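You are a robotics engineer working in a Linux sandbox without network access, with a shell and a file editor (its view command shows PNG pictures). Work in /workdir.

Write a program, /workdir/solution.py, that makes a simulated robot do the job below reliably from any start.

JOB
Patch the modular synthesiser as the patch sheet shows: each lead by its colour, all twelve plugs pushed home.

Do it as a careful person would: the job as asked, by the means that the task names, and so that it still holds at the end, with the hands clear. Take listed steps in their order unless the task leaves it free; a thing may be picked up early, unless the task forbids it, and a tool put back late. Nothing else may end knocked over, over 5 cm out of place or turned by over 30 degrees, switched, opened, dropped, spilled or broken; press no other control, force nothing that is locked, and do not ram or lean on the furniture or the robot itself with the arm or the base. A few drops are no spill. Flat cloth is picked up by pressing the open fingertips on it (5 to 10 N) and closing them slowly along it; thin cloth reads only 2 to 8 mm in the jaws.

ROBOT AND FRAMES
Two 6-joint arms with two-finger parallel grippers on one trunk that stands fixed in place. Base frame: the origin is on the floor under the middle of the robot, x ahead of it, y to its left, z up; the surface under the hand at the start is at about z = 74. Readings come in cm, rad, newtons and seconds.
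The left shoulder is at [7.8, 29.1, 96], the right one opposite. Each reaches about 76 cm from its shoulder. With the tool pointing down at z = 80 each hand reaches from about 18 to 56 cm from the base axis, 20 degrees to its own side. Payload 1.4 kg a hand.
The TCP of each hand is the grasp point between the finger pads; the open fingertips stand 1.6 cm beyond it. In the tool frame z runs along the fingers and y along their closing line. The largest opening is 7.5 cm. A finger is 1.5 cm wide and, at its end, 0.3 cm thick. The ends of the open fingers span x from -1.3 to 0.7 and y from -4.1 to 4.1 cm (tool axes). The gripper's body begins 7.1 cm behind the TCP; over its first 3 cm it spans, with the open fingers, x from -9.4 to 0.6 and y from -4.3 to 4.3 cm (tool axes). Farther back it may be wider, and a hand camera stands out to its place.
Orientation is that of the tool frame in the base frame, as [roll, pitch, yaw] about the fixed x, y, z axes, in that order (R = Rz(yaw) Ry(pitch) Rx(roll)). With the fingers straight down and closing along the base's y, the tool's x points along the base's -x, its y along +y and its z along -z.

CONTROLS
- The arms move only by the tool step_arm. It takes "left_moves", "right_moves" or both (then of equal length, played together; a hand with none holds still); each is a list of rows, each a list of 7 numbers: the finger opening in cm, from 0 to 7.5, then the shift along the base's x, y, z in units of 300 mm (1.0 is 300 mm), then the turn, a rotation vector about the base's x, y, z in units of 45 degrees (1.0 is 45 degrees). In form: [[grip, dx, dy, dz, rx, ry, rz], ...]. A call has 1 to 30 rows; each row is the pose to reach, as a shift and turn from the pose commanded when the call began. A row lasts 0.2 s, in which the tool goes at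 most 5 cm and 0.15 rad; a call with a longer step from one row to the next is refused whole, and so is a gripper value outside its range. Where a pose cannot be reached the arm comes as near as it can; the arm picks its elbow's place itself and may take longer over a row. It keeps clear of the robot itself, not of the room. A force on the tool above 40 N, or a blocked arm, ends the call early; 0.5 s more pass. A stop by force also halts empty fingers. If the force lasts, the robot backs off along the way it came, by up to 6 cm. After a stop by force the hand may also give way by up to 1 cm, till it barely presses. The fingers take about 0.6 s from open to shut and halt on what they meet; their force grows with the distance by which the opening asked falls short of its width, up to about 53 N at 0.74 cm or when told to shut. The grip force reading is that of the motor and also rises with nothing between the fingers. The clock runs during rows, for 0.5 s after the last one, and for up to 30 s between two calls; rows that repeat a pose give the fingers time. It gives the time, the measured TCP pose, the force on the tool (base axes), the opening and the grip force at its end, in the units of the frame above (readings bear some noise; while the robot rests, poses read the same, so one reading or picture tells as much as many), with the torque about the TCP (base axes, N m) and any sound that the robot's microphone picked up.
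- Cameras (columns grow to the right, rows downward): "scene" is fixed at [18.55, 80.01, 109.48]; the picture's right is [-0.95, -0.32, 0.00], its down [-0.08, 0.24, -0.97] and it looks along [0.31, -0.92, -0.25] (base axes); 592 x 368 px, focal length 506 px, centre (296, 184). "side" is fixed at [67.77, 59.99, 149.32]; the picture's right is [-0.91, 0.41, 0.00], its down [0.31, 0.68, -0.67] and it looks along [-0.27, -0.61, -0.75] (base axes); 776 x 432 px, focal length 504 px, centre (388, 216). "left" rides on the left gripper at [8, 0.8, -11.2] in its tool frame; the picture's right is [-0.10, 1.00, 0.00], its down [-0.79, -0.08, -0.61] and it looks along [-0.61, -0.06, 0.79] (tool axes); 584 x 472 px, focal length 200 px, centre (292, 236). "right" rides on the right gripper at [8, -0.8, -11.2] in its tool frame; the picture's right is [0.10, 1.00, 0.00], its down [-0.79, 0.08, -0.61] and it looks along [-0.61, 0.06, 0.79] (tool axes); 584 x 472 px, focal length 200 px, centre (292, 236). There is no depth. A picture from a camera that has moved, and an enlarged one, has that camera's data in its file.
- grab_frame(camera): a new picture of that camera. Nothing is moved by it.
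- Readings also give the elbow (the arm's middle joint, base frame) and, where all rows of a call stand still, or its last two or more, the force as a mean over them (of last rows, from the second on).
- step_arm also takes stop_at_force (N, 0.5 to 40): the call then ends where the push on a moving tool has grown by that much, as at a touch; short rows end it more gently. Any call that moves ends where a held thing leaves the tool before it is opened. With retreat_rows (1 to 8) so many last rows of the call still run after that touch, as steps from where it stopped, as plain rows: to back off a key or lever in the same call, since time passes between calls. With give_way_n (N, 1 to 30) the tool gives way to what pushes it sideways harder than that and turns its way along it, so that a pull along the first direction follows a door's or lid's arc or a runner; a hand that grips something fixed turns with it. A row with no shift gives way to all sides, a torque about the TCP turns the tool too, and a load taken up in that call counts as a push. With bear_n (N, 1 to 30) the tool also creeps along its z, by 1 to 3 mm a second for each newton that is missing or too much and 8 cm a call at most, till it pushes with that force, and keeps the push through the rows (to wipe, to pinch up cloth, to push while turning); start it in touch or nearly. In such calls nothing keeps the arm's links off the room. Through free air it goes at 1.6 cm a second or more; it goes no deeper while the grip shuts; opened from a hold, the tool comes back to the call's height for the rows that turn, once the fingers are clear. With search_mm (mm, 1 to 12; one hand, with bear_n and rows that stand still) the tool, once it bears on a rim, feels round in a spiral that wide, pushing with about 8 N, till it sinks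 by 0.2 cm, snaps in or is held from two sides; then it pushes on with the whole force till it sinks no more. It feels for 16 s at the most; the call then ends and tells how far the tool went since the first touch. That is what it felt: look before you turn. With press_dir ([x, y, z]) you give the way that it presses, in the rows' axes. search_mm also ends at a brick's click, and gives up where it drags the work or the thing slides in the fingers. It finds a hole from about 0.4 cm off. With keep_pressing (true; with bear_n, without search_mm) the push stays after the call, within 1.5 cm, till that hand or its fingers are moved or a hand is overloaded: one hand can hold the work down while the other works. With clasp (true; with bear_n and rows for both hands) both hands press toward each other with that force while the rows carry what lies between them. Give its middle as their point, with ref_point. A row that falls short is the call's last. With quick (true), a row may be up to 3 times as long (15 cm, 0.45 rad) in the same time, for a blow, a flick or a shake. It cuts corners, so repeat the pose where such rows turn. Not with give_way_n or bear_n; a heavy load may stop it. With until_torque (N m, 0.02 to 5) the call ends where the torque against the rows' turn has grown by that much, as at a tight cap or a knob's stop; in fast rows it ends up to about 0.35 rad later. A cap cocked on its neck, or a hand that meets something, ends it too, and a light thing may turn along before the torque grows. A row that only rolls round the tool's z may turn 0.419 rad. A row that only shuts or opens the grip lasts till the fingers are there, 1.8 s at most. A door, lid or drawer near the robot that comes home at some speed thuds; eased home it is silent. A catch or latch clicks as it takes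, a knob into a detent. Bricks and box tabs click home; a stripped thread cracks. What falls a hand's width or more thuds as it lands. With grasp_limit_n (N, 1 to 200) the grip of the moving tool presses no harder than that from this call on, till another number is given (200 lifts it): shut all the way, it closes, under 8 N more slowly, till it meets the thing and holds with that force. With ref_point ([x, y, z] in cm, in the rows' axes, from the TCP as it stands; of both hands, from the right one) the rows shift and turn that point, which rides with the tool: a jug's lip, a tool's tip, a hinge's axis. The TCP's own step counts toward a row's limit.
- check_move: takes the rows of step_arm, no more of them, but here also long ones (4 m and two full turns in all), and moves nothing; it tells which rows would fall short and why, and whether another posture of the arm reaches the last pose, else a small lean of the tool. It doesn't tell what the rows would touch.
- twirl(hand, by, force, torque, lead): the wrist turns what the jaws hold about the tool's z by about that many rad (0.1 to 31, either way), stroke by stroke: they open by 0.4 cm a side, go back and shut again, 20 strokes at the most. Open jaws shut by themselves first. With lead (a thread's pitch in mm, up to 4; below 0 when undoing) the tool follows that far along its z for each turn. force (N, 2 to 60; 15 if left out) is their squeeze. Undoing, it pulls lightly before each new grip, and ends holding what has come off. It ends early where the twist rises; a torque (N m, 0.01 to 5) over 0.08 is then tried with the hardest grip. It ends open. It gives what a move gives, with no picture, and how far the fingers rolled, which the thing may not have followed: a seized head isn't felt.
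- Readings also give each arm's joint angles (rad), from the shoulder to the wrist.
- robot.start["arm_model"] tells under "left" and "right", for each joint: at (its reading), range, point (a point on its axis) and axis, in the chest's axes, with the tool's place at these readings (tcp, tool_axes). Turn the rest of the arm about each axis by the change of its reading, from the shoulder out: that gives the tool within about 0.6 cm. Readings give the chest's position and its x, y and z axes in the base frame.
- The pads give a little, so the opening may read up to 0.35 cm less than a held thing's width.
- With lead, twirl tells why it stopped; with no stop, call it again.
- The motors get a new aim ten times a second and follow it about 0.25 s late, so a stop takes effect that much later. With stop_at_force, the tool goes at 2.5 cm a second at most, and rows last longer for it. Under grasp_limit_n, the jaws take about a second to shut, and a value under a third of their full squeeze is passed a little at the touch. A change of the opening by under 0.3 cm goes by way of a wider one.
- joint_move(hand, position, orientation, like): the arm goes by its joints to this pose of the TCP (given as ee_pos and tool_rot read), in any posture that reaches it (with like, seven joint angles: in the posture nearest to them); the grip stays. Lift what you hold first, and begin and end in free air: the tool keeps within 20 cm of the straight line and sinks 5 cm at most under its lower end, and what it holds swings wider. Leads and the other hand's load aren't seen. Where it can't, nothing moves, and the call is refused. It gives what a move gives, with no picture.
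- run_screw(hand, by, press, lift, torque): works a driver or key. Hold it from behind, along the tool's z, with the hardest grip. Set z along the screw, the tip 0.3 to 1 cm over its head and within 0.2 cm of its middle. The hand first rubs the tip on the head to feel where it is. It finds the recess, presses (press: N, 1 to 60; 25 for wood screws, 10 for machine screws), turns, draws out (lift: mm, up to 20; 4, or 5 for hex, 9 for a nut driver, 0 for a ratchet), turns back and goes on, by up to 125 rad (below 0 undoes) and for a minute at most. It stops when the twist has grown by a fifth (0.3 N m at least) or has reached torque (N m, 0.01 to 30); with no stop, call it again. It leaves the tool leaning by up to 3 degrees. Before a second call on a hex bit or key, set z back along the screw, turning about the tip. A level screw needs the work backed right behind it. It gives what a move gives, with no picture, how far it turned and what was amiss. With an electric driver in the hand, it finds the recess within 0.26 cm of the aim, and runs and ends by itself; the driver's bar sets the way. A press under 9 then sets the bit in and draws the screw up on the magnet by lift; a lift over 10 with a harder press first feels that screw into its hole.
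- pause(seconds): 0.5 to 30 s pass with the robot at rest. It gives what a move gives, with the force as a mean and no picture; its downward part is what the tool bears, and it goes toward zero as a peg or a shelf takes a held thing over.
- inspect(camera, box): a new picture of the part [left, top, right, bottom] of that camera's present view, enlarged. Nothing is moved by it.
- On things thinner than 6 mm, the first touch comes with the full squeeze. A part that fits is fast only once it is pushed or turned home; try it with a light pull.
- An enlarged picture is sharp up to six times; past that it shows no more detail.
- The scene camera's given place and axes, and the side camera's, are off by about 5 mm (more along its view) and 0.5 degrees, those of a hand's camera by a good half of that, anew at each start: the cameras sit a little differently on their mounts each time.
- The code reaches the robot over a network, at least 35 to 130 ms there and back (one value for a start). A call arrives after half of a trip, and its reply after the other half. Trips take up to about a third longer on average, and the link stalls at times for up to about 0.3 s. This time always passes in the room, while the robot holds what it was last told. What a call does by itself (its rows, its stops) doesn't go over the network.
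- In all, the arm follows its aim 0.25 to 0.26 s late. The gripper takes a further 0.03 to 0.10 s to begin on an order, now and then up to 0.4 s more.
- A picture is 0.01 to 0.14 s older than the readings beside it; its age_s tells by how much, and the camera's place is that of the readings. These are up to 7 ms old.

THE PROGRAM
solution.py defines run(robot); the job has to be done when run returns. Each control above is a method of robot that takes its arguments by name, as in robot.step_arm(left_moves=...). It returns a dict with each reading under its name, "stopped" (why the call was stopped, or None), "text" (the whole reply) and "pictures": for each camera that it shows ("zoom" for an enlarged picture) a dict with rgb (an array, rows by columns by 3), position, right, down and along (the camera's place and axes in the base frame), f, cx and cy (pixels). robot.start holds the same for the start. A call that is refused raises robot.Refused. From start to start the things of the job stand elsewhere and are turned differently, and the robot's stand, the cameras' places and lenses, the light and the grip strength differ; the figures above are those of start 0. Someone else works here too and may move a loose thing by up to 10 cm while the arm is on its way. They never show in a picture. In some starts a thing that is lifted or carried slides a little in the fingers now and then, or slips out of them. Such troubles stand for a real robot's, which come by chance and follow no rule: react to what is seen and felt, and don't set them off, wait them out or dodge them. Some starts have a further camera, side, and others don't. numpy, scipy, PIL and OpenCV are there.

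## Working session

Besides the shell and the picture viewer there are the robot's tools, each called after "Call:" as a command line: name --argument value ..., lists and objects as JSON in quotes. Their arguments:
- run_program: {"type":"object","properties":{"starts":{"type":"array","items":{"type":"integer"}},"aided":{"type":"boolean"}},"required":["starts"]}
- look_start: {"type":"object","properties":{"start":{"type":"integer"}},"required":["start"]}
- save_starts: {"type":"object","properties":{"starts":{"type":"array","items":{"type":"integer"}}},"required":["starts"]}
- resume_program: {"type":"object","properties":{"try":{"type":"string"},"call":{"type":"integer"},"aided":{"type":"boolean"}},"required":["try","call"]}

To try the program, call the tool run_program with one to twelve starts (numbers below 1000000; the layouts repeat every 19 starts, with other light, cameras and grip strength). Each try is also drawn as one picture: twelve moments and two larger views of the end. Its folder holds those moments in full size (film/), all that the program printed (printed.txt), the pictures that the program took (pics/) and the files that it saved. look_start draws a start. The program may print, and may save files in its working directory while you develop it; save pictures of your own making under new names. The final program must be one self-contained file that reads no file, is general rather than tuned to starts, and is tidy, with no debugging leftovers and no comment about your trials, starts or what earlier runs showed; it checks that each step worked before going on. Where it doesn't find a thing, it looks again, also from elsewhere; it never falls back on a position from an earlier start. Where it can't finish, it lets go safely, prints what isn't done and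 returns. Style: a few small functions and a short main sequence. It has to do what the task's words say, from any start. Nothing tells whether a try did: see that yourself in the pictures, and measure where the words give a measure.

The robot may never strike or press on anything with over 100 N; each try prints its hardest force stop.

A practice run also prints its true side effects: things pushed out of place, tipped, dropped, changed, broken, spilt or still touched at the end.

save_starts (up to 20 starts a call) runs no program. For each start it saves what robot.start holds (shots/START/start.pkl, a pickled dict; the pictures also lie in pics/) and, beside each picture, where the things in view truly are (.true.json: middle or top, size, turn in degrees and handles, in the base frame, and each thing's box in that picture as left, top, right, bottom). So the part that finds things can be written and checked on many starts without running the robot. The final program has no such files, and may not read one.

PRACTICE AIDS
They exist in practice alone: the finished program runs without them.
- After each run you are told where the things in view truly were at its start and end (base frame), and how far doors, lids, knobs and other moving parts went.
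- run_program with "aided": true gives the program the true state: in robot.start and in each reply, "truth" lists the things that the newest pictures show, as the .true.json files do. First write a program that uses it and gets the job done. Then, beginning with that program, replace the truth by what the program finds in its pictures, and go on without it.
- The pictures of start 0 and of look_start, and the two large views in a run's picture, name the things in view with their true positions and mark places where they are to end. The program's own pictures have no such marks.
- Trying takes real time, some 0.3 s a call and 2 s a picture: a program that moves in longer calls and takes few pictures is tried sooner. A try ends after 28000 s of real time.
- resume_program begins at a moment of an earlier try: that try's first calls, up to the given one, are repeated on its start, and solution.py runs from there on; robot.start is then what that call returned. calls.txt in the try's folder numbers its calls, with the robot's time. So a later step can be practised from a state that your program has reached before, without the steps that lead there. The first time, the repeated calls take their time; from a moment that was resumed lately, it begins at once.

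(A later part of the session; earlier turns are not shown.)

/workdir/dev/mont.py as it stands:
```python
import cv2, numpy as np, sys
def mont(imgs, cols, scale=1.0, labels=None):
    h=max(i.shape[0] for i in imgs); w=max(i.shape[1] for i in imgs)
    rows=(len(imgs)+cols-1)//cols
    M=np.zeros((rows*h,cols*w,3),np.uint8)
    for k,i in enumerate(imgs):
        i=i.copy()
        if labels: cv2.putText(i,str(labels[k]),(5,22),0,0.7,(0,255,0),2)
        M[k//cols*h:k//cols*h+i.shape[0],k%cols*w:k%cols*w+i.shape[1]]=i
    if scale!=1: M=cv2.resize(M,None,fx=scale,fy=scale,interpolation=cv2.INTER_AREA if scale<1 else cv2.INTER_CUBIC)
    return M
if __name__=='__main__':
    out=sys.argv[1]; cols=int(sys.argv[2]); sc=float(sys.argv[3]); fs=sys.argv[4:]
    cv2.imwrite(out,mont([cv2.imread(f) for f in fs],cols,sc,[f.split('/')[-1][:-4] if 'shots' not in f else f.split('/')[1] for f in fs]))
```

View /workdir/view/side.png

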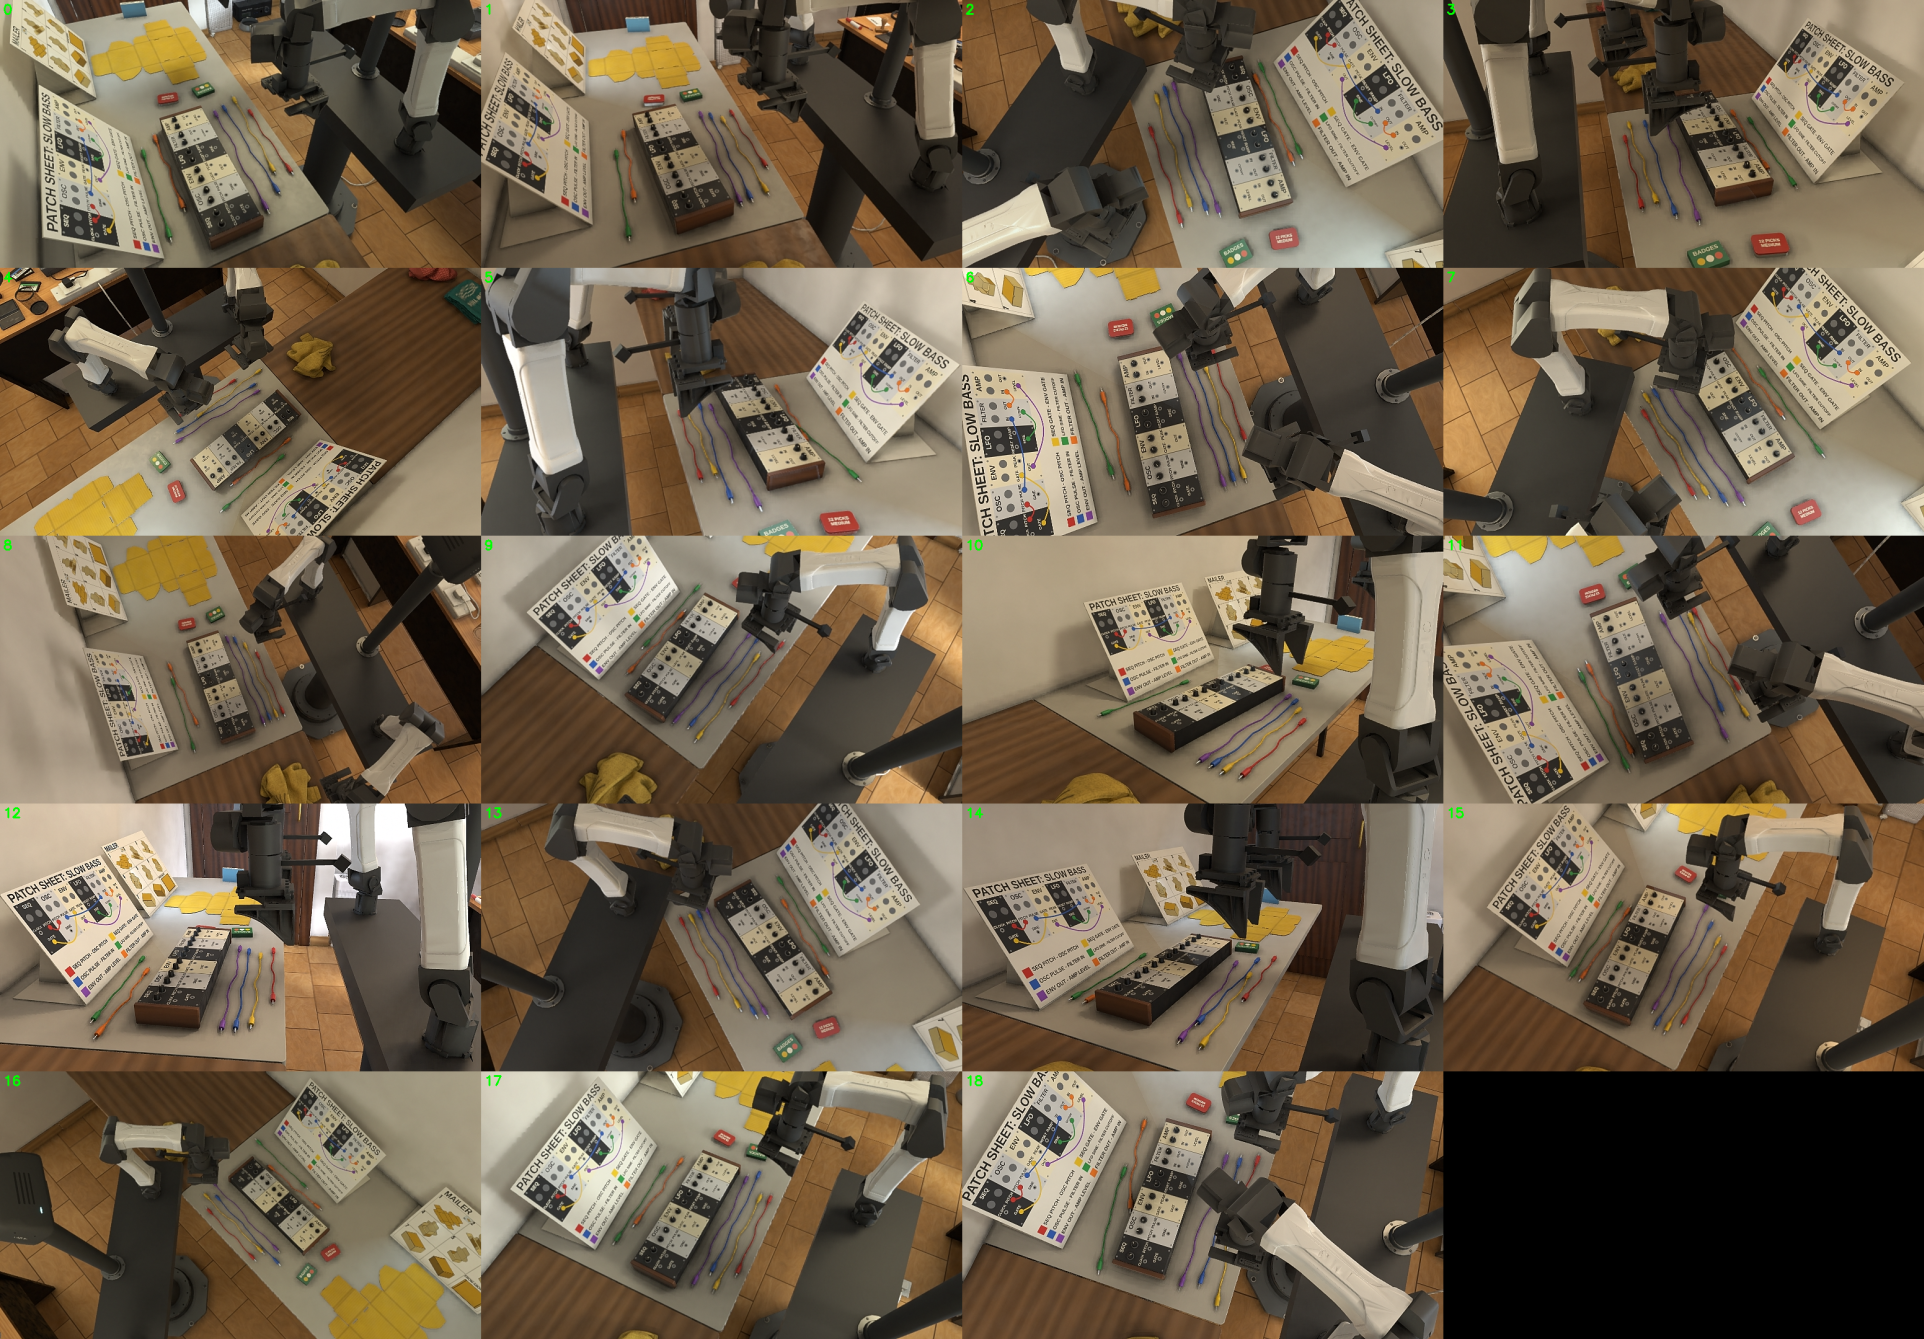

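View /workdir/view/scene.png

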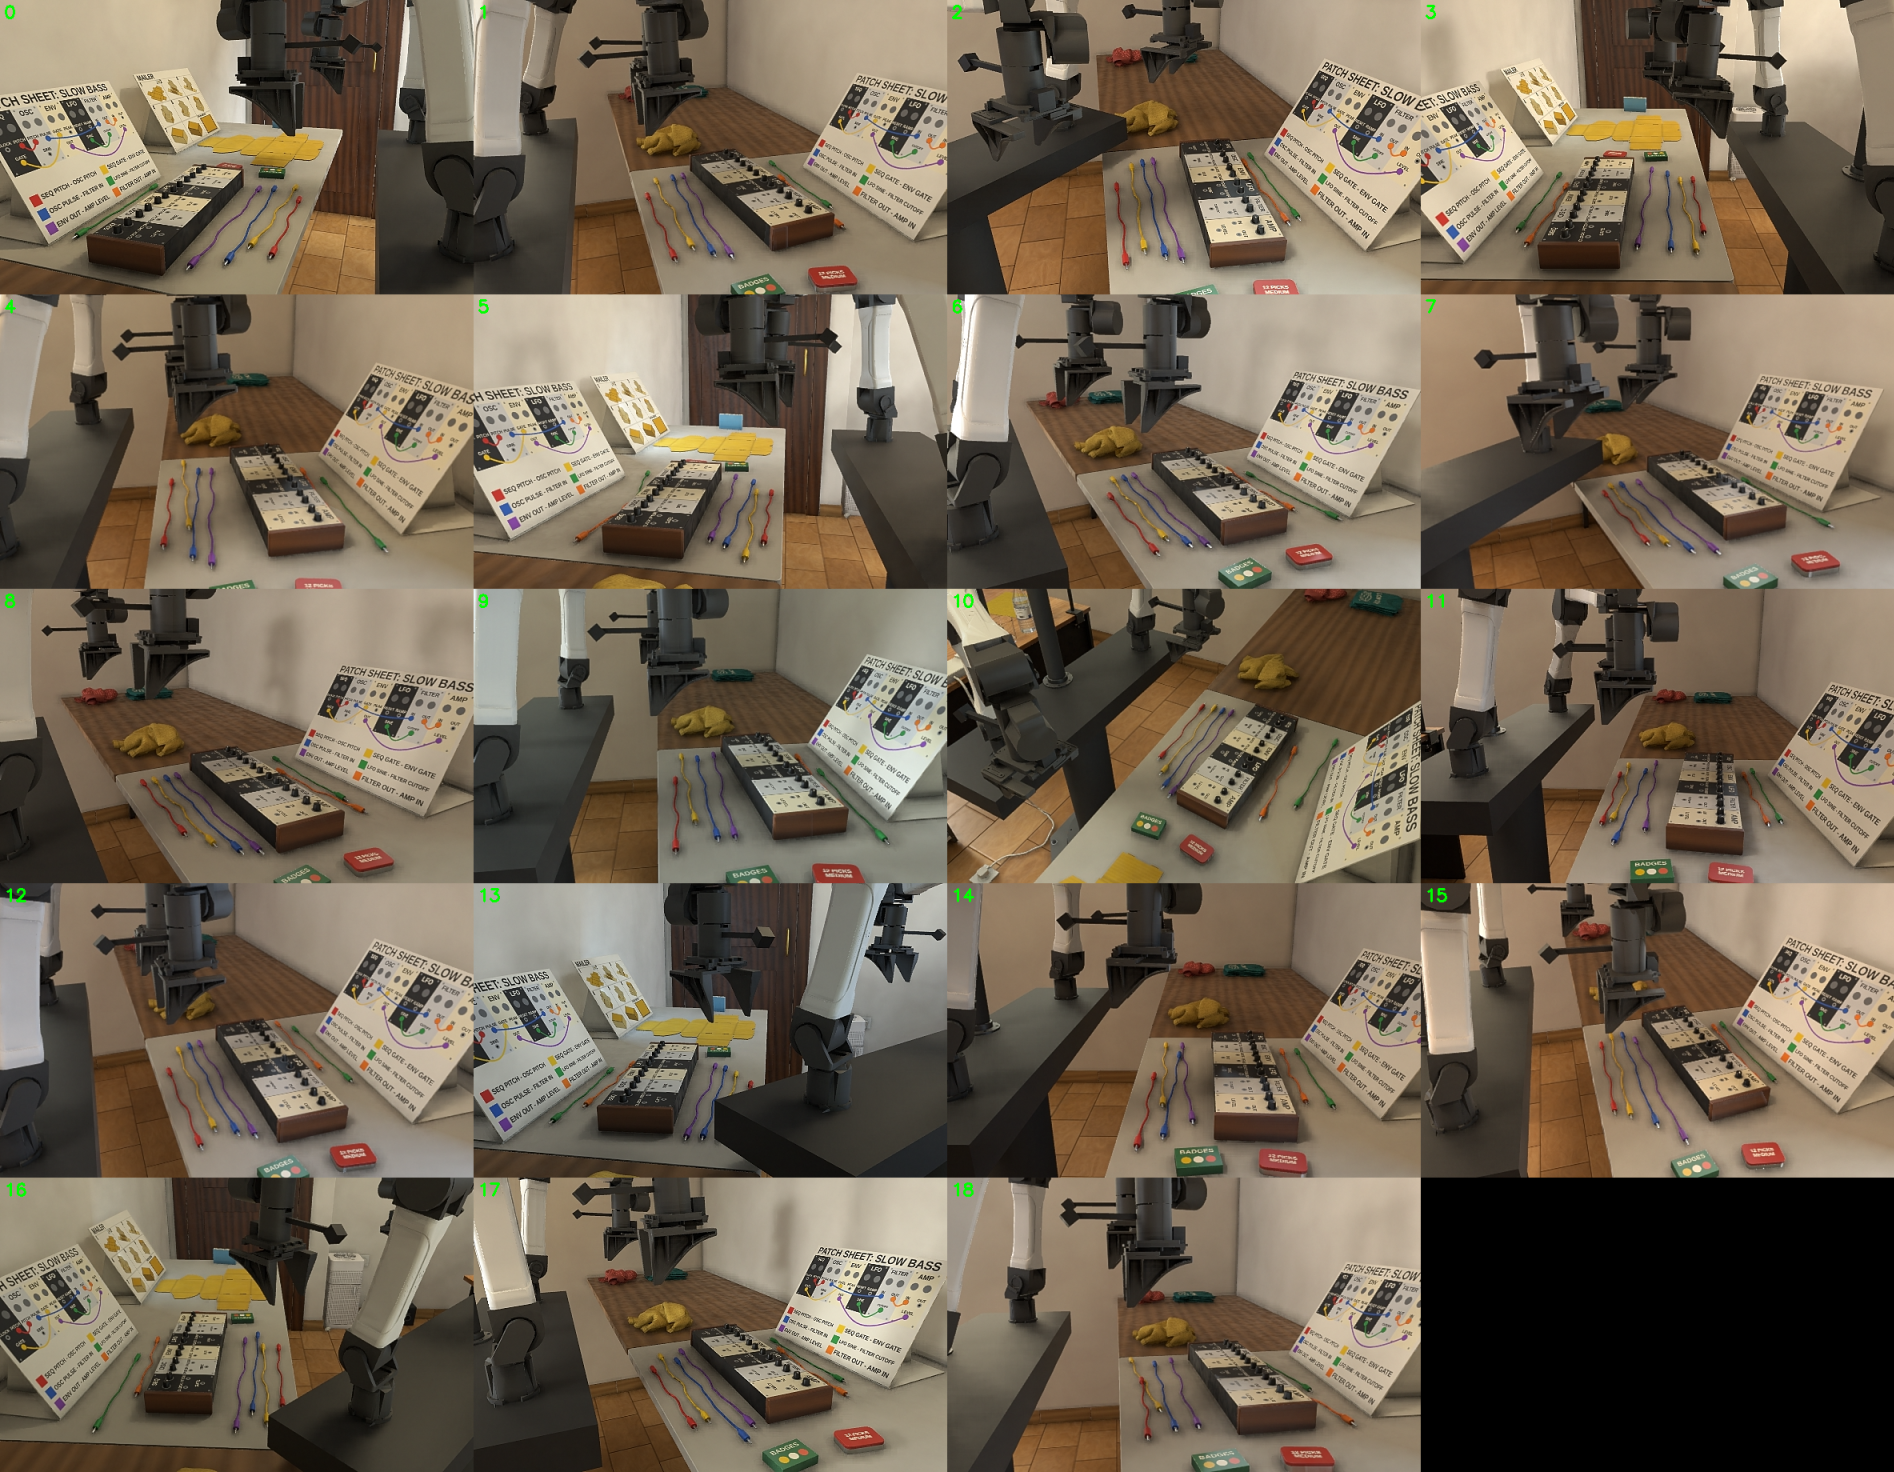

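```bash
cd /workdir; cat > solution.py <<'E'
import numpy as np
def run(robot):
    print(robot.start.get('truth'))
    for cam,box in [('scene',[0,100,200,300]),('side',[50,130,280,420]),('side',[240,160,440,410]),('side',[310,290,430,400]),('side',[400,250,490,350]),('scene',[270,0,480,180]),('left',[130,190,450,420]),('side',[260,170,360,260]),('side',[280,240,400,330])]:
        r=robot.inspect(camera=cam,box=box)
        print(r['text'])
        print({k:(v if k!='rgb' else v.shape) for k,v in r['pictures']['zoom'].items()})
    r=robot.step_arm(left_moves=[[0,0,0,0,0,0,0]]*3)
    print(r['text']); print(r.keys()); print(list(r['pictures']))
    r=robot.inspect(camera='scene',box=[270,0,480,180])
    r=robot.grab_frame(camera='left')
    print(r['text']); print(r.keys())
    r=robot.check_move(left_moves=[[0,1,0,0,0,0,0],[0,2,0,0,0,0,0]])
    print(r['text']); print(r.keys())
    r=robot.pause(seconds=0.5)
    print(r['text']); print(r.keys())
E
```

```text
(no output)
```

Call:
run_program --starts '[0]' --aided true

```text
start 0: the program ran to its end; ended at 4 s after 14 calls; force stops 0; side effects: none; picture: runs/003_start0/film.png
truly, at the start (base frame, cm): red patch lead middle [33.1, 4.4, 74.3]; red plug middle [33.0, 17.6, 74.6], turned 1.0 degrees; red plug middle [33.1, -8.8, 74.6], turned 180.0 degrees; yellow patch lead middle [36.3, -0.7, 74.3]; yellow plug middle [37.4, 15.4, 74.6], turned 176.0 degrees; yellow plug middle [35.4, -16.9, 74.6], turned -3.0 degrees; blue patch lead middle [39.9, 3.8, 74.3]; blue plug middle [39.6, 22.0, 74.6], turned -179.0 degrees; blue plug middle [40.4, -14.4, 74.6], turned 2.0 degrees; green patch lead middle [70.3, 8.0, 74.3]; green plug middle [70.2, 22.2, 74.6], turned 0.0 degrees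; green plug middle [70.2, -6.2, 74.6], turned 180.0 degrees; purple patch lead middle [44.5, 6.1, 74.3]; purple plug middle [44.9, 25.3, 74.6], turned 177.0 degrees; purple plug middle [44.1, -13.0, 74.6], turned 0.0 degrees; orange patch lead middle [65.2, 2.6, 74.3]
truly, at the end (base frame, cm): red patch lead middle [33.1, 4.4, 74.3]; red plug middle [33.0, 17.6, 74.6], turned 1.0 degrees; red plug middle [33.1, -8.8, 74.6], turned 180.0 degrees; yellow patch lead middle [36.3, -0.7, 74.3]; yellow plug middle [37.4, 15.4, 74.6], turned 176.0 degrees; yellow plug middle [35.4, -16.9, 74.6], turned -3.0 degrees; blue patch lead middle [39.9, 3.8, 74.3]; blue plug middle [39.6, 22.0, 74.6], turned -179.0 degrees; blue plug middle [40.4, -14.4, 74.6], turned 2.0 degrees; green patch lead middle [70.3, 8.0, 74.3]; green plug middle [70.2, 22.2, 74.6], turned 0.0 degrees; green plug middle [70.2, -6.2, 74.6], turned 180.0 degrees; purple patch lead middle [44.5, 6.1, 74.3]; purple plug middle [44.9, 25.3, 74.6], turned 177.0 degrees; purple plug middle [44.1, -13.0, 74.6], turned 0.0 degrees; orange patch lead middle [65.2, 2.6, 74.3]
26.9, 121.95]
right_ee_pos: [28.17, -43.56, 97.82]
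right_tool_rot: [-3.13, 0.002, 3.133]
right_ft_force: [-0.1, 0.2, -0.8]
right_mean force: [0.11, -0.02, 0.11]
right_moment: [-0.01, 0.02, -0.03]
right_gripper_width: 7.49
right_finger_force: 0.0
right_joint angles: [-0.468, 0.093, 0.0, 1.735, 1.306, 1.581, -0.457]
right_elbow: [9.8, -32.06, 122.32]
left joints allow a turn about the tool's z of: [2.618, -1.571]
chest position: [-0.01, 0.01, 95.99]
chest axes: [[1.0, 0.0, 0.0], [0.0, 1.0, 0.0], [0.0, 0.0, 1.0]]
dict_keys(['stopped', 'text', 'clock', 'left_ee_pos', 'left_tool_rot', 'left_ft_force', 'left_mean force', 'left_moment', 'left_gripper_width', 'left_finger_force', 'left_joint angles', 'left_elbow', 'right_ee_pos', 'right_tool_rot', 'right_ft_force', 'right_mean force', 'right_moment', 'right_gripper_width', 'right_finger_force', 'right_joint angles', 'right_elbow', "left joints allow a turn about the tool's z of", 'chest position', 'chest axes', 'truth', 'pictures'])
[]
taken
dict_keys(['stopped', 'text', 'taken', 'truth', 'pictures'])
left hand would fall short: row 1, 2 (row 1: joint 4 at its end (1 is at the shoulder); short by 16.9 cm and 0.0 rad; no clear posture reaches the last pose from here)
dict_keys(['stopped', 'text', 'left hand would fall short', 'truth', 'pictures'])
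clock: 3.8
left_ee_pos: [30.01, 15.2, 97.63]
left_tool_rot: [3.14, 0.012, 3.138]
left_ft_force: [-0.7, 0.8, 0.4]
left_mean force: [0.08, 0.05, 0.13]
left_moment: [-0.01, -0.02, 0.01]
left_gripper_width: 0.0
left_finger_force: 36.7
left_joint angles: [0.485, 0.175, 0.0, 1.649, 1.309, 1.58, 0.482]
left_elbow: [11.75, 26.9, 121.95]
right_ee_pos: [28.17, -43.56, 97.82]
right_tool_rot: [-3.13, 0.002, 3.133]
right_ft_force: [0.1, 0.5, 0.1]
right_mean force: [0.07, 0.09, -0.03]
right_moment: [0.01, -0.01, 0.02]
right_gripper_width: 7.49
right_finger_force: 0.1
right_joint angles: [-0.468, 0.093, 0.0, 1.735, 1.306, 1.581, -0.457]
right_elbow: [9.8, -32.06, 122.32]
chest position: [-0.01, 0.01, 95.99]
chest axes: [[1.0, 0.0, 0.0], [0.0, 1.0, 0.0], [0.0, 0.0, 1.0]]
dict_keys(['stopped', 'text', 'clock', 'left_ee_pos', 'left_tool_rot', 'left_ft_force', 'left_mean force', 'left_moment', 'left_gripper_width', 'left_finger_force', 'left_joint angles', 'left_elbow', 'right_ee_pos', 'right_tool_rot', 'right_ft_force', 'right_mean force', 'right_moment', 'right_gripper_width', 'right_finger_force', 'right_joint angles', 'right_elbow', 'chest position', 'chest axes', 'truth', 'pictures'])
```

```bash
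cd /workdir; ls -R runs/003_start0; cat runs/003_start0/calls.txt; head -c 6000 runs/003_start0/printed.txt; python3 dev/mont.py view/a.png 3 0.8 runs/003_start0/pics/*zoom*.png
```

```text
runs/003_start0:
calls.txt
film
film.png
pics
printed.txt
solution.py

runs/003_start0/film:
00_0s.png
01_0s.png
02_0s.png
03_0s.png
04_0s.png
05_0s.png
06_4s.png
07_4s.png
08_4s.png
09_4s.png
10_4s.png
11_4s.png

runs/003_start0/pics:
000_left.json
000_left.png
000_right.json
000_right.png
000_scene.json
000_scene.png
000_side.json
000_side.png
001_zoom.json
001_zoom.png
002_zoom.json
002_zoom.png
003_zoom.json
003_zoom.png
004_zoom.json
004_zoom.png
005_zoom.json
005_zoom.png
006_zoom.json
006_zoom.png
007_zoom.json
007_zoom.png
008_zoom.json
008_zoom.png
009_zoom.json
009_zoom.png
011_zoom.json
011_zoom.png
012_left.json
012_left.png
1 0.1 s inspect
2 0.2 s inspect
3 0.3 s inspect
4 0.4 s inspect
5 0.5 s inspect
6 0.6 s inspect
7 0.7 s inspect
8 0.7 s inspect
9 0.8 s inspect
10 2.4 s step_arm
11 2.5 s inspect
12 2.6 s grab_frame
13 2.7 s check_move
14 3.8 s pause
[{'name': 'red patch lead', 'centre': [33.1, 4.4, 74.3], 'corners': [[33.1, -6.6, 74.6], [33.1, -6.6, 74.6], [33.0, 15.4, 74.6], [33.0, 15.4, 74.6]], 'top_z': 74.6}, {'name': 'red plug', 'centre': [33.0, 17.6, 74.6], 'size': [1.2, 1.2, 4.8], 'yaw': 1.0, 'tilt': 90, 'foot_top_z': [73.9, 75.3]}, {'name': 'red plug', 'centre': [33.1, -8.8, 74.6], 'size': [1.2, 1.2, 4.8], 'yaw': 180.0, 'tilt': 90, 'foot_top_z': [73.9, 75.3]}, {'name': 'yellow patch lead', 'centre': [36.3, -0.7, 74.3], 'corners': [[35.5, -14.7, 74.6], [37.3, 13.2, 74.6], [37.3, 13.2, 74.6], [35.5, -14.7, 74.6]], 'top_z': 74.6}, {'name': 'yellow plug', 'centre': [37.4, 15.4, 74.6], 'size': [1.2, 1.2, 4.8], 'yaw': 176.0, 'tilt': 90, 'foot_top_z': [73.9, 75.3]},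 {'name': 'yellow plug', 'centre': [35.4, -16.9, 74.6], 'size': [1.2, 1.2, 4.8], 'yaw': -3.0, 'tilt': 90, 'foot_top_z': [73.9, 75.3]}, {'name': 'blue patch lead', 'centre': [39.9, 3.8, 74.3], 'corners': [[40.3, -12.2, 74.6], [40.3, -12.2, 74.6], [39.7, 19.8, 74.6], [39.7, 19.8, 74.6]], 'top_z': 74.6}, {'name': 'blue plug', 'centre': [39.6, 22.0, 74.6], 'size': [1.2, 1.2, 4.8], 'yaw': -179.0, 'tilt': 90, 'foot_top_z': [73.9, 75.3]}, {'name': 'blue plug', 'centre': [40.4, -14.4, 74.6], 'size': [1.2, 1.2, 4.8], 'yaw': 2.0, 'tilt': 90, 'foot_top_z': [73.9, 75.3]}, {'name': 'green patch lead', 'centre': [70.3, 8.0, 74.3], 'corners': [[70.2, -4.0, 74.6], [70.2, -4.0, 74.6], [70.2, 20.0, 74.6], [70.2, 20.0, 74.6]], 'top_z': 74.6}, {'name': 'green plug', 'centre': [70.2, 22.2, 74.6], 'size': [1.2, 1.2, 4.8], 'yaw': 0.0, 'tilt': 90, 'foot_top_z': [73.9, 75.3]}, {'name': 'green plug', 'centre': [70.2, -6.2, 74.6], 'size': [1.2, 1.2, 4.8], 'yaw': 180.0, 'tilt': 90, 'foot_top_z': [73.9, 75.3]}, {'name': 'purple patch lead', 'centre': [44.5, 6.1, 74.3], 'corners': [[44.1, -10.8, 74.6], [44.9, 23.1, 74.6], [44.9, 23.1, 74.6], [44.1, -10.8, 74.6]], 'top_z': 74.6}, {'name': 'purple plug', 'centre': [44.9, 25.3, 74.6], 'size': [1.2, 1.2, 4.8], 'yaw': 177.0, 'tilt': 90, 'foot_top_z': [74.0, 75.2]}, {'name': 'purple plug', 'centre': [44.1, -13.0, 74.6], 'size': [1.2, 1.2, 4.8], 'yaw': 0.0, 'tilt': 90, 'foot_top_z': [74.0, 75.2]}, {'name': 'orange patch lead', 'centre': [65.2, 2.6, 74.3], 'corners': [[65.5, -8.4, 74.6], [65.5, -8.4, 74.6], [64.9, 13.6, 74.6], [64.9, 13.6, 74.6]], 'top_z': 74.6}]
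1.84 times; it has an f, cx and cy of its own
{'position': array([ 18.55,  80.01, 109.48]), 'right': array([-0.948 , -0.3182,  0.    ]), 'down': array([-0.0796,  0.2372, -0.9682]), 'along': array([ 0.3081, -0.9179, -0.2502]), 'f': 930.2, 'cx': 544.6, 'cy': 154.6, 'age_s': 0.111, 'rgb': (368, 592, 3)}
1.49 times; it has an f, cx and cy of its own
{'position': array([ 67.77,  59.99, 149.32]), 'right': array([-0.9108,  0.413 ,  0.    ]), 'down': array([ 0.3084,  0.6802, -0.665 ]), 'along': array([-0.2746, -0.6057, -0.7468]), 'f': 751.5, 'cx': 578.0, 'cy': 128.1, 'age_s': 0.118, 'rgb': (432, 776, 3)}
1.73 times; it has an f, cx and cy of its own
{'position': array([ 67.77,  59.99, 149.32]), 'right': array([-0.9108,  0.413 ,  0.    ]), 'down': array([ 0.3084,  0.6802, -0.665 ]), 'along': array([-0.2746, -0.6057, -0.7468]), 'f': 871.7, 'cx': 470.9, 'cy': 96.8, 'age_s': 0.119, 'rgb': (432, 776, 3)}
3.93 times; it has an f, cx and cy of its own
{'position': array([ 67.77,  59.99, 149.32]), 'right': array([-0.9108,  0.413 ,  0.    ]), 'down': array([ 0.3084,  0.6802, -0.665 ]), 'along': array([-0.2746, -0.6057, -0.7468]), 'f': 1981.2, 'cx': 458.7, 'cy': -290.6, 'age_s': 0.119, 'rgb': (432, 776, 3)}
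4.32 times; it has an f, cx and cy of its own
{'position': array([ 67.77,  59.99, 149.32]), 'right': array([-0.9108,  0.413 ,  0.    ]), 'down': array([ 0.3084,  0.6802, -0.665 ]), 'along': array([-0.2746, -0.6057, -0.7468]), 'f': 2179.3, 'cx': 141.8, 'cy': -146.9, 'age_s': 0.109, 'rgb': (432, 776, 3)}
2.04 times; it has an f, cx and cy of its own
{'position': array([ 18.55,  80.01, 109.48]), 'right': array([-0.948 , -0.3182,  0.    ]), 'down': array([-0.0796,  0.2372, -0.9682]), 'along': array([ 0.3081, -0.9179, -0.2502]), 'f': 1033.5, 'cx': 134.5, 'cy': 376.2, 'age_s': 0.105, 'rgb': (368, 592, 3)}
1.83 times; it has an f, cx and cy of its own
{'position': array([ 21.95,  16.01, 108.68]), 'right': array([0.1011, 0.9948, 0.0043]), 'down': array([ 0.779 , -0.0819,  0.6216]), 'along': array([ 0.6188, -0.0596, -0.7833]), 'f': 365.6, 'cx': 295.6, 'cy': 110.1, 'age_s': 0.13, 'rgb': (472, 584, 3)}
4.80 times; it has an f, cx and cy of its own
{'position': array([ 67.77,  59.99, 149.32]), 'right': array([-0.9108,  0.413 ,  0.    ]), 'down': array([ 0.3084,  0.6802, -0.665 ]), 'along': array([-0.2746, -0.6057, -0.7468]), 'f': 2421.4, 'cx': 762.4, 'cy': 220.8, 'age_s': 0.113, 'rgb': (432, 776, 3)}
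4.80 times; it has an f, cx and cy of its own
{'position': array([ 67.77,  59.99, 149.32]), 'right': array([-0.9108,  0.413 ,  0.    ]), 'down': array([ 0.3084,  0.6802, -0.665 ]), 'along': array([-0.2746, -0.6057, -0.7468]), 'f': 2421.4, 'cx': 618.4, 'cy': -115.2, 'age_s': 0.103, 'rgb': (432, 776, 3)}
clock: 2.4
left_ee_pos: [30.01, 15.2, 97.63]
left_tool_rot: [3.14, 0.012, 3.138]
left_ft_force: [1.0, -0.2, 0.8]
left_mean force: [0.05, -0.07, -0.09]
left_moment: [0.01, 0.02, 0.03]
left_gripper_width: 0.0
left_finger_force: 36.9
left_joint angles: [0.485, 0.175, 0.0, 1.649, 1.309, 1.58, 0.482]
left_elbow: [11.75, 26.9, 121.95]
right_ee_pos: [28.17, -43.56, 97.82]
right_tool_rot: [-3.13, 0.002, 3.133]
right_ft_force: [-0.1, 0.2, -0.8]
right_mean force: [0.11, -0.02, 0.11]
right_moment: [-0.01, 0.02, -0.03]
right_gripper_width: 7.49
right_finger_force: 0.0
right_joint angles: [-0.468, 0.093, 0.0, 1.735, 1.306, 1.581, -0.457]
right_elbow: [9.8, -32.06, 122.32]
left joints allow a turn about the tool's z of: [2.618, -1.571]
chest position: [-0.01, 0.01, 95.99]
chest axes: [[1.0, 0.0, 0.0], [0.0, 1.0, 0.0], [0.0, 0.0, 1.0]]
dict_keys(['stopped', 'text', 'clock', 'left_ee_pos', 'left_tool_rot', 'left_ft_force', 'left_mean force', 'left_
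```

View /workdir/view/a.png

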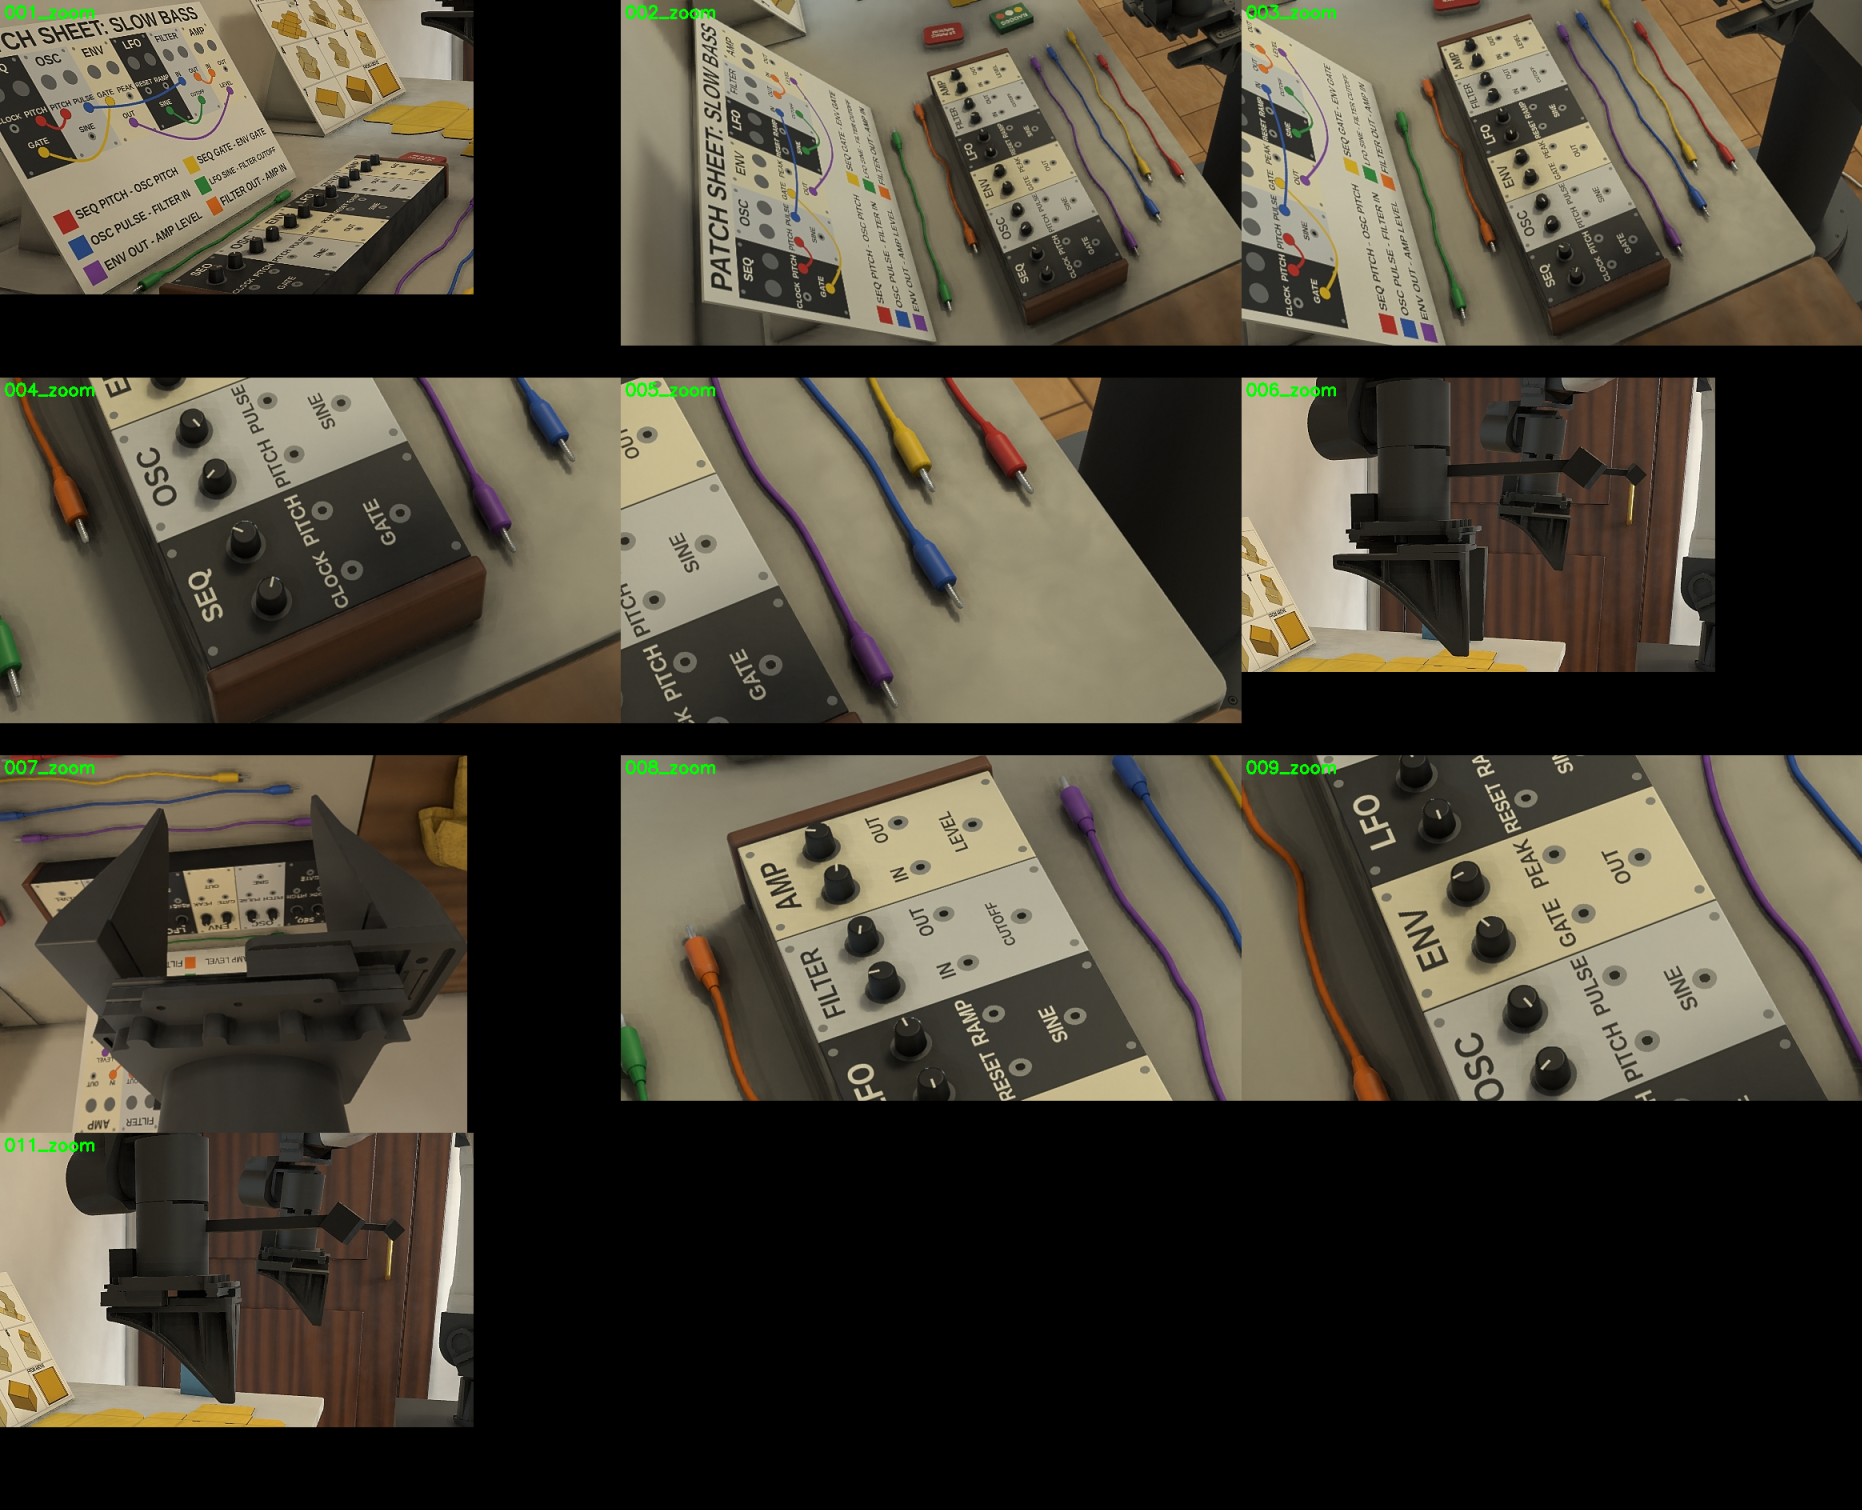

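View /workdir/runs/003_start0/film.png

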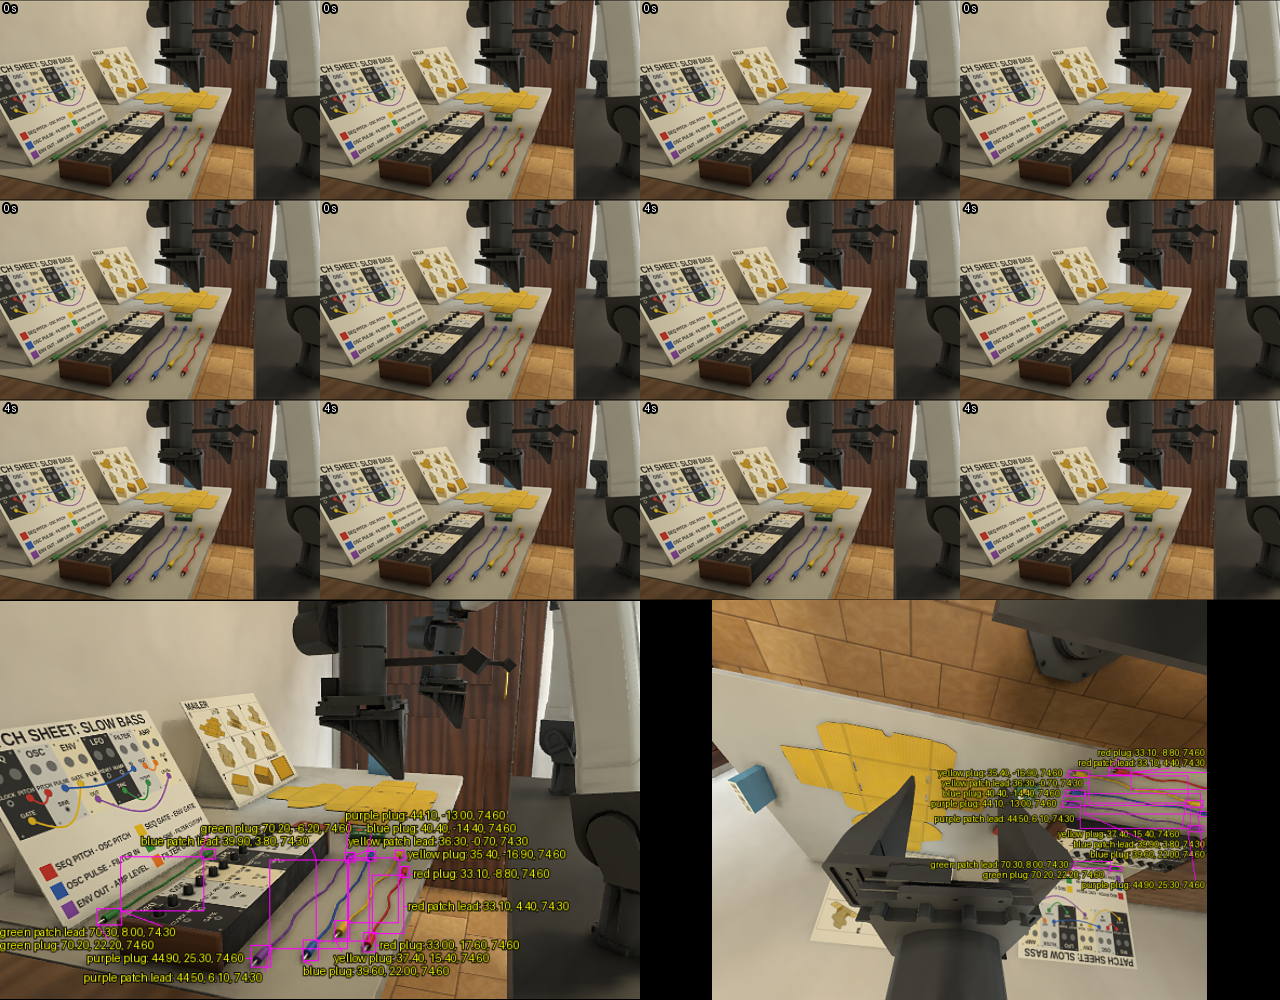

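```bash
cd /workdir; cat > dev/u.py <<'E'
import cv2, json, numpy as np, pickle, glob, sys
from scipy.spatial.transform import Rotation as Rot
sys.path.insert(0,'/workdir/dev')
from mont import mont
np.set_printoptions(precision=3,suppress=True,linewidth=160)
def load(path):
    path=path.replace('.png','')
    p=json.load(open(path+'.json'))
    p={k:(np.array(v) if isinstance(v,list) else v) for k,v in p.items()}
    p['rgb']=cv2.imread(path+'.png')[:,:,::-1].copy()
    return p
def proj(p,X):
    d=np.asarray(X,float)-p['position']
    z=d@p['along']
    return np.stack([p['cx']+p['f']*(d@p['right'])/z,p['cy']+p['f']*(d@p['down'])/z],-1)
def ray(p,uv):
    uv=np.asarray(uv,float)
    d=p['along']+((uv[...,0]-p['cx'])/p['f'])[...,None]*p['right']+((uv[...,1]-p['cy'])/p['f'])[...,None]*p['down']
    return d/np.linalg.norm(d,axis=-1,keepdims=True)
def save(name,rgb): cv2.imwrite('/workdir/view/'+name+'.png',np.ascontiguousarray(rgb[:,:,::-1]))
def ortho(p,x0,x1,y0,y1,z,ppc):
    xs=np.arange(x1,x0,-1/ppc); ys=np.arange(y1,y0,-1/ppc)
    X=np.stack(np.broadcast_arrays(xs[:,None],ys[None,:],z),-1)
    uv=(proj(p,X)-0.5).astype(np.float32)
    return cv2.remap(p['rgb'],uv[...,0],uv[...,1],cv2.INTER_CUBIC)
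E
python3 - <<'E'
import sys; sys.path.insert(0,'dev')
from u import *
ims=[]
for n in ['004','009','008']:
    p=load(f'runs/003_start0/pics/{n}_zoom'); ims.append(ortho(p,46,65,-20,26,78.5,40))
im=np.where(ims[1].sum(2,keepdims=True)>0,ims[1],np.maximum(ims[0],ims[2]))
save('a',im)
E
```

```text
(no output)
```

View /workdir/view/a.png

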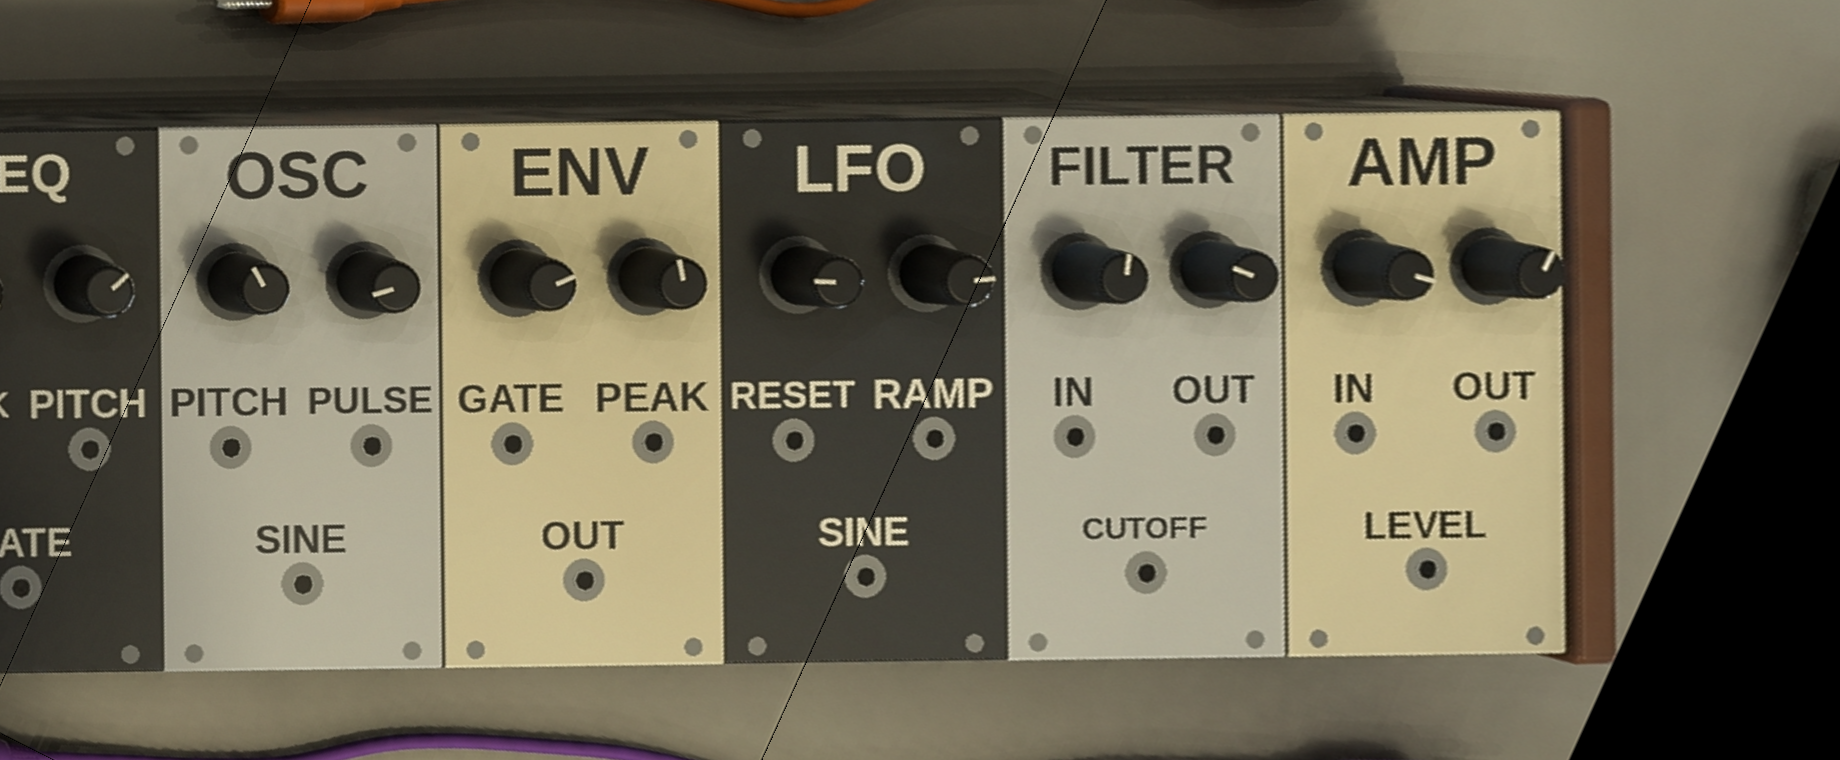

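```bash
cd /workdir; cat > dev/kin0.py <<'E'
import sys; sys.path.insert(0,'dev')
from u import *
for st in [0,2,8]:
  s=pickle.load(open(f'shots/{st}/start.pkl','rb'))
  for h in ['left','right']:
    m=s['arm_model'][h]; P=np.array(m['point']); A=np.array(m['axis']); q=np.array(m['at']); R=np.array(m['tool_axes']); t=np.array(m['tcp'])
    W=P[6]+A[6]*((P[5]-P[6])@A[6])
    print(h,np.linalg.norm((P[1]-P[0])[:2]),np.linalg.norm(P[3]-P[1]),np.linalg.norm(P[4]-P[3]),np.linalg.norm(W-P[4]),R@(t-W),R.T@(t-W), q[1]+q[3]-np.arccos((P[4]-P[3])[2]/np.linalg.norm(P[4]-P[3])))
    p=s['pictures'][h]; Rt=Rot.from_euler('xyz',s[h+'_tool_rot']).as_matrix()
    print('   cam',Rt.T@(p['position']-s[h+'_ee_pos']),Rt.T@p['right'],Rt.T@p['down'],Rt.T@p['along'])
E
python3 dev/kin0.py
```

```text
left 2.004120754844877 26.395743975118414 25.225927138561232 7.401319522518991 [ 4.407  0.009 16.634] [ 3.983  0.008 16.741] 0.24040375413133486
   cam [  7.91    0.819 -11.154] [-0.099  0.995 -0.001] [-0.787 -0.079 -0.612] [-0.609 -0.059  0.791]
right 2.003521899056758 26.403980760483822 25.231446648973577 7.408664236508959 [ 4.402 -0.005 16.625] [ 4.344 -0.005 16.64 ] 0.24012784056673708
   cam [  8.061  -0.775 -11.118] [0.098 0.995 0.   ] [-0.787  0.078 -0.612] [-0.609  0.06   0.791]
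left 1.9999999999999996 26.398865505926576 25.221250960251755 7.401479956708559 [ 4.4   -0.    16.626] [ 4.222 -0.    16.672] 0.24030756349645754
   cam [  8.035   0.911 -11.147] [-0.098  0.995  0.001] [-0.786 -0.077 -0.613] [-0.61  -0.061  0.79 ]
right 1.9940160480798557 26.404586722764662 25.218655792884757 7.399028414551293 [ 4.393  0.004 16.631] [ 3.62  -0.001 16.816] 0.2401779555712511
   cam [  8.004  -0.847 -11.145] [0.097 0.995 0.001] [-0.786  0.077 -0.613] [-0.611  0.059  0.79 ]
left 2.0003249735980395 26.395541290149747 25.226630769882842 7.398833714965997 [ 4.399 -0.005 16.633] [ 4.251 -0.005 16.672] 0.24022852998368482
   cam [  8.122   0.845 -11.134] [-0.098  0.995  0.002] [-0.788 -0.077 -0.611] [-0.608 -0.062  0.792]
right 1.9945926902503173 26.400465904979782 25.230095124672044 7.395970538868219 [ 4.398  0.001 16.632] [ 4.454  0.001 16.617] 0.23992945614267613
   cam [  7.932  -0.85  -11.141] [0.096 0.995 0.002] [-0.787  0.077 -0.612] [-0.609  0.057  0.791]
```

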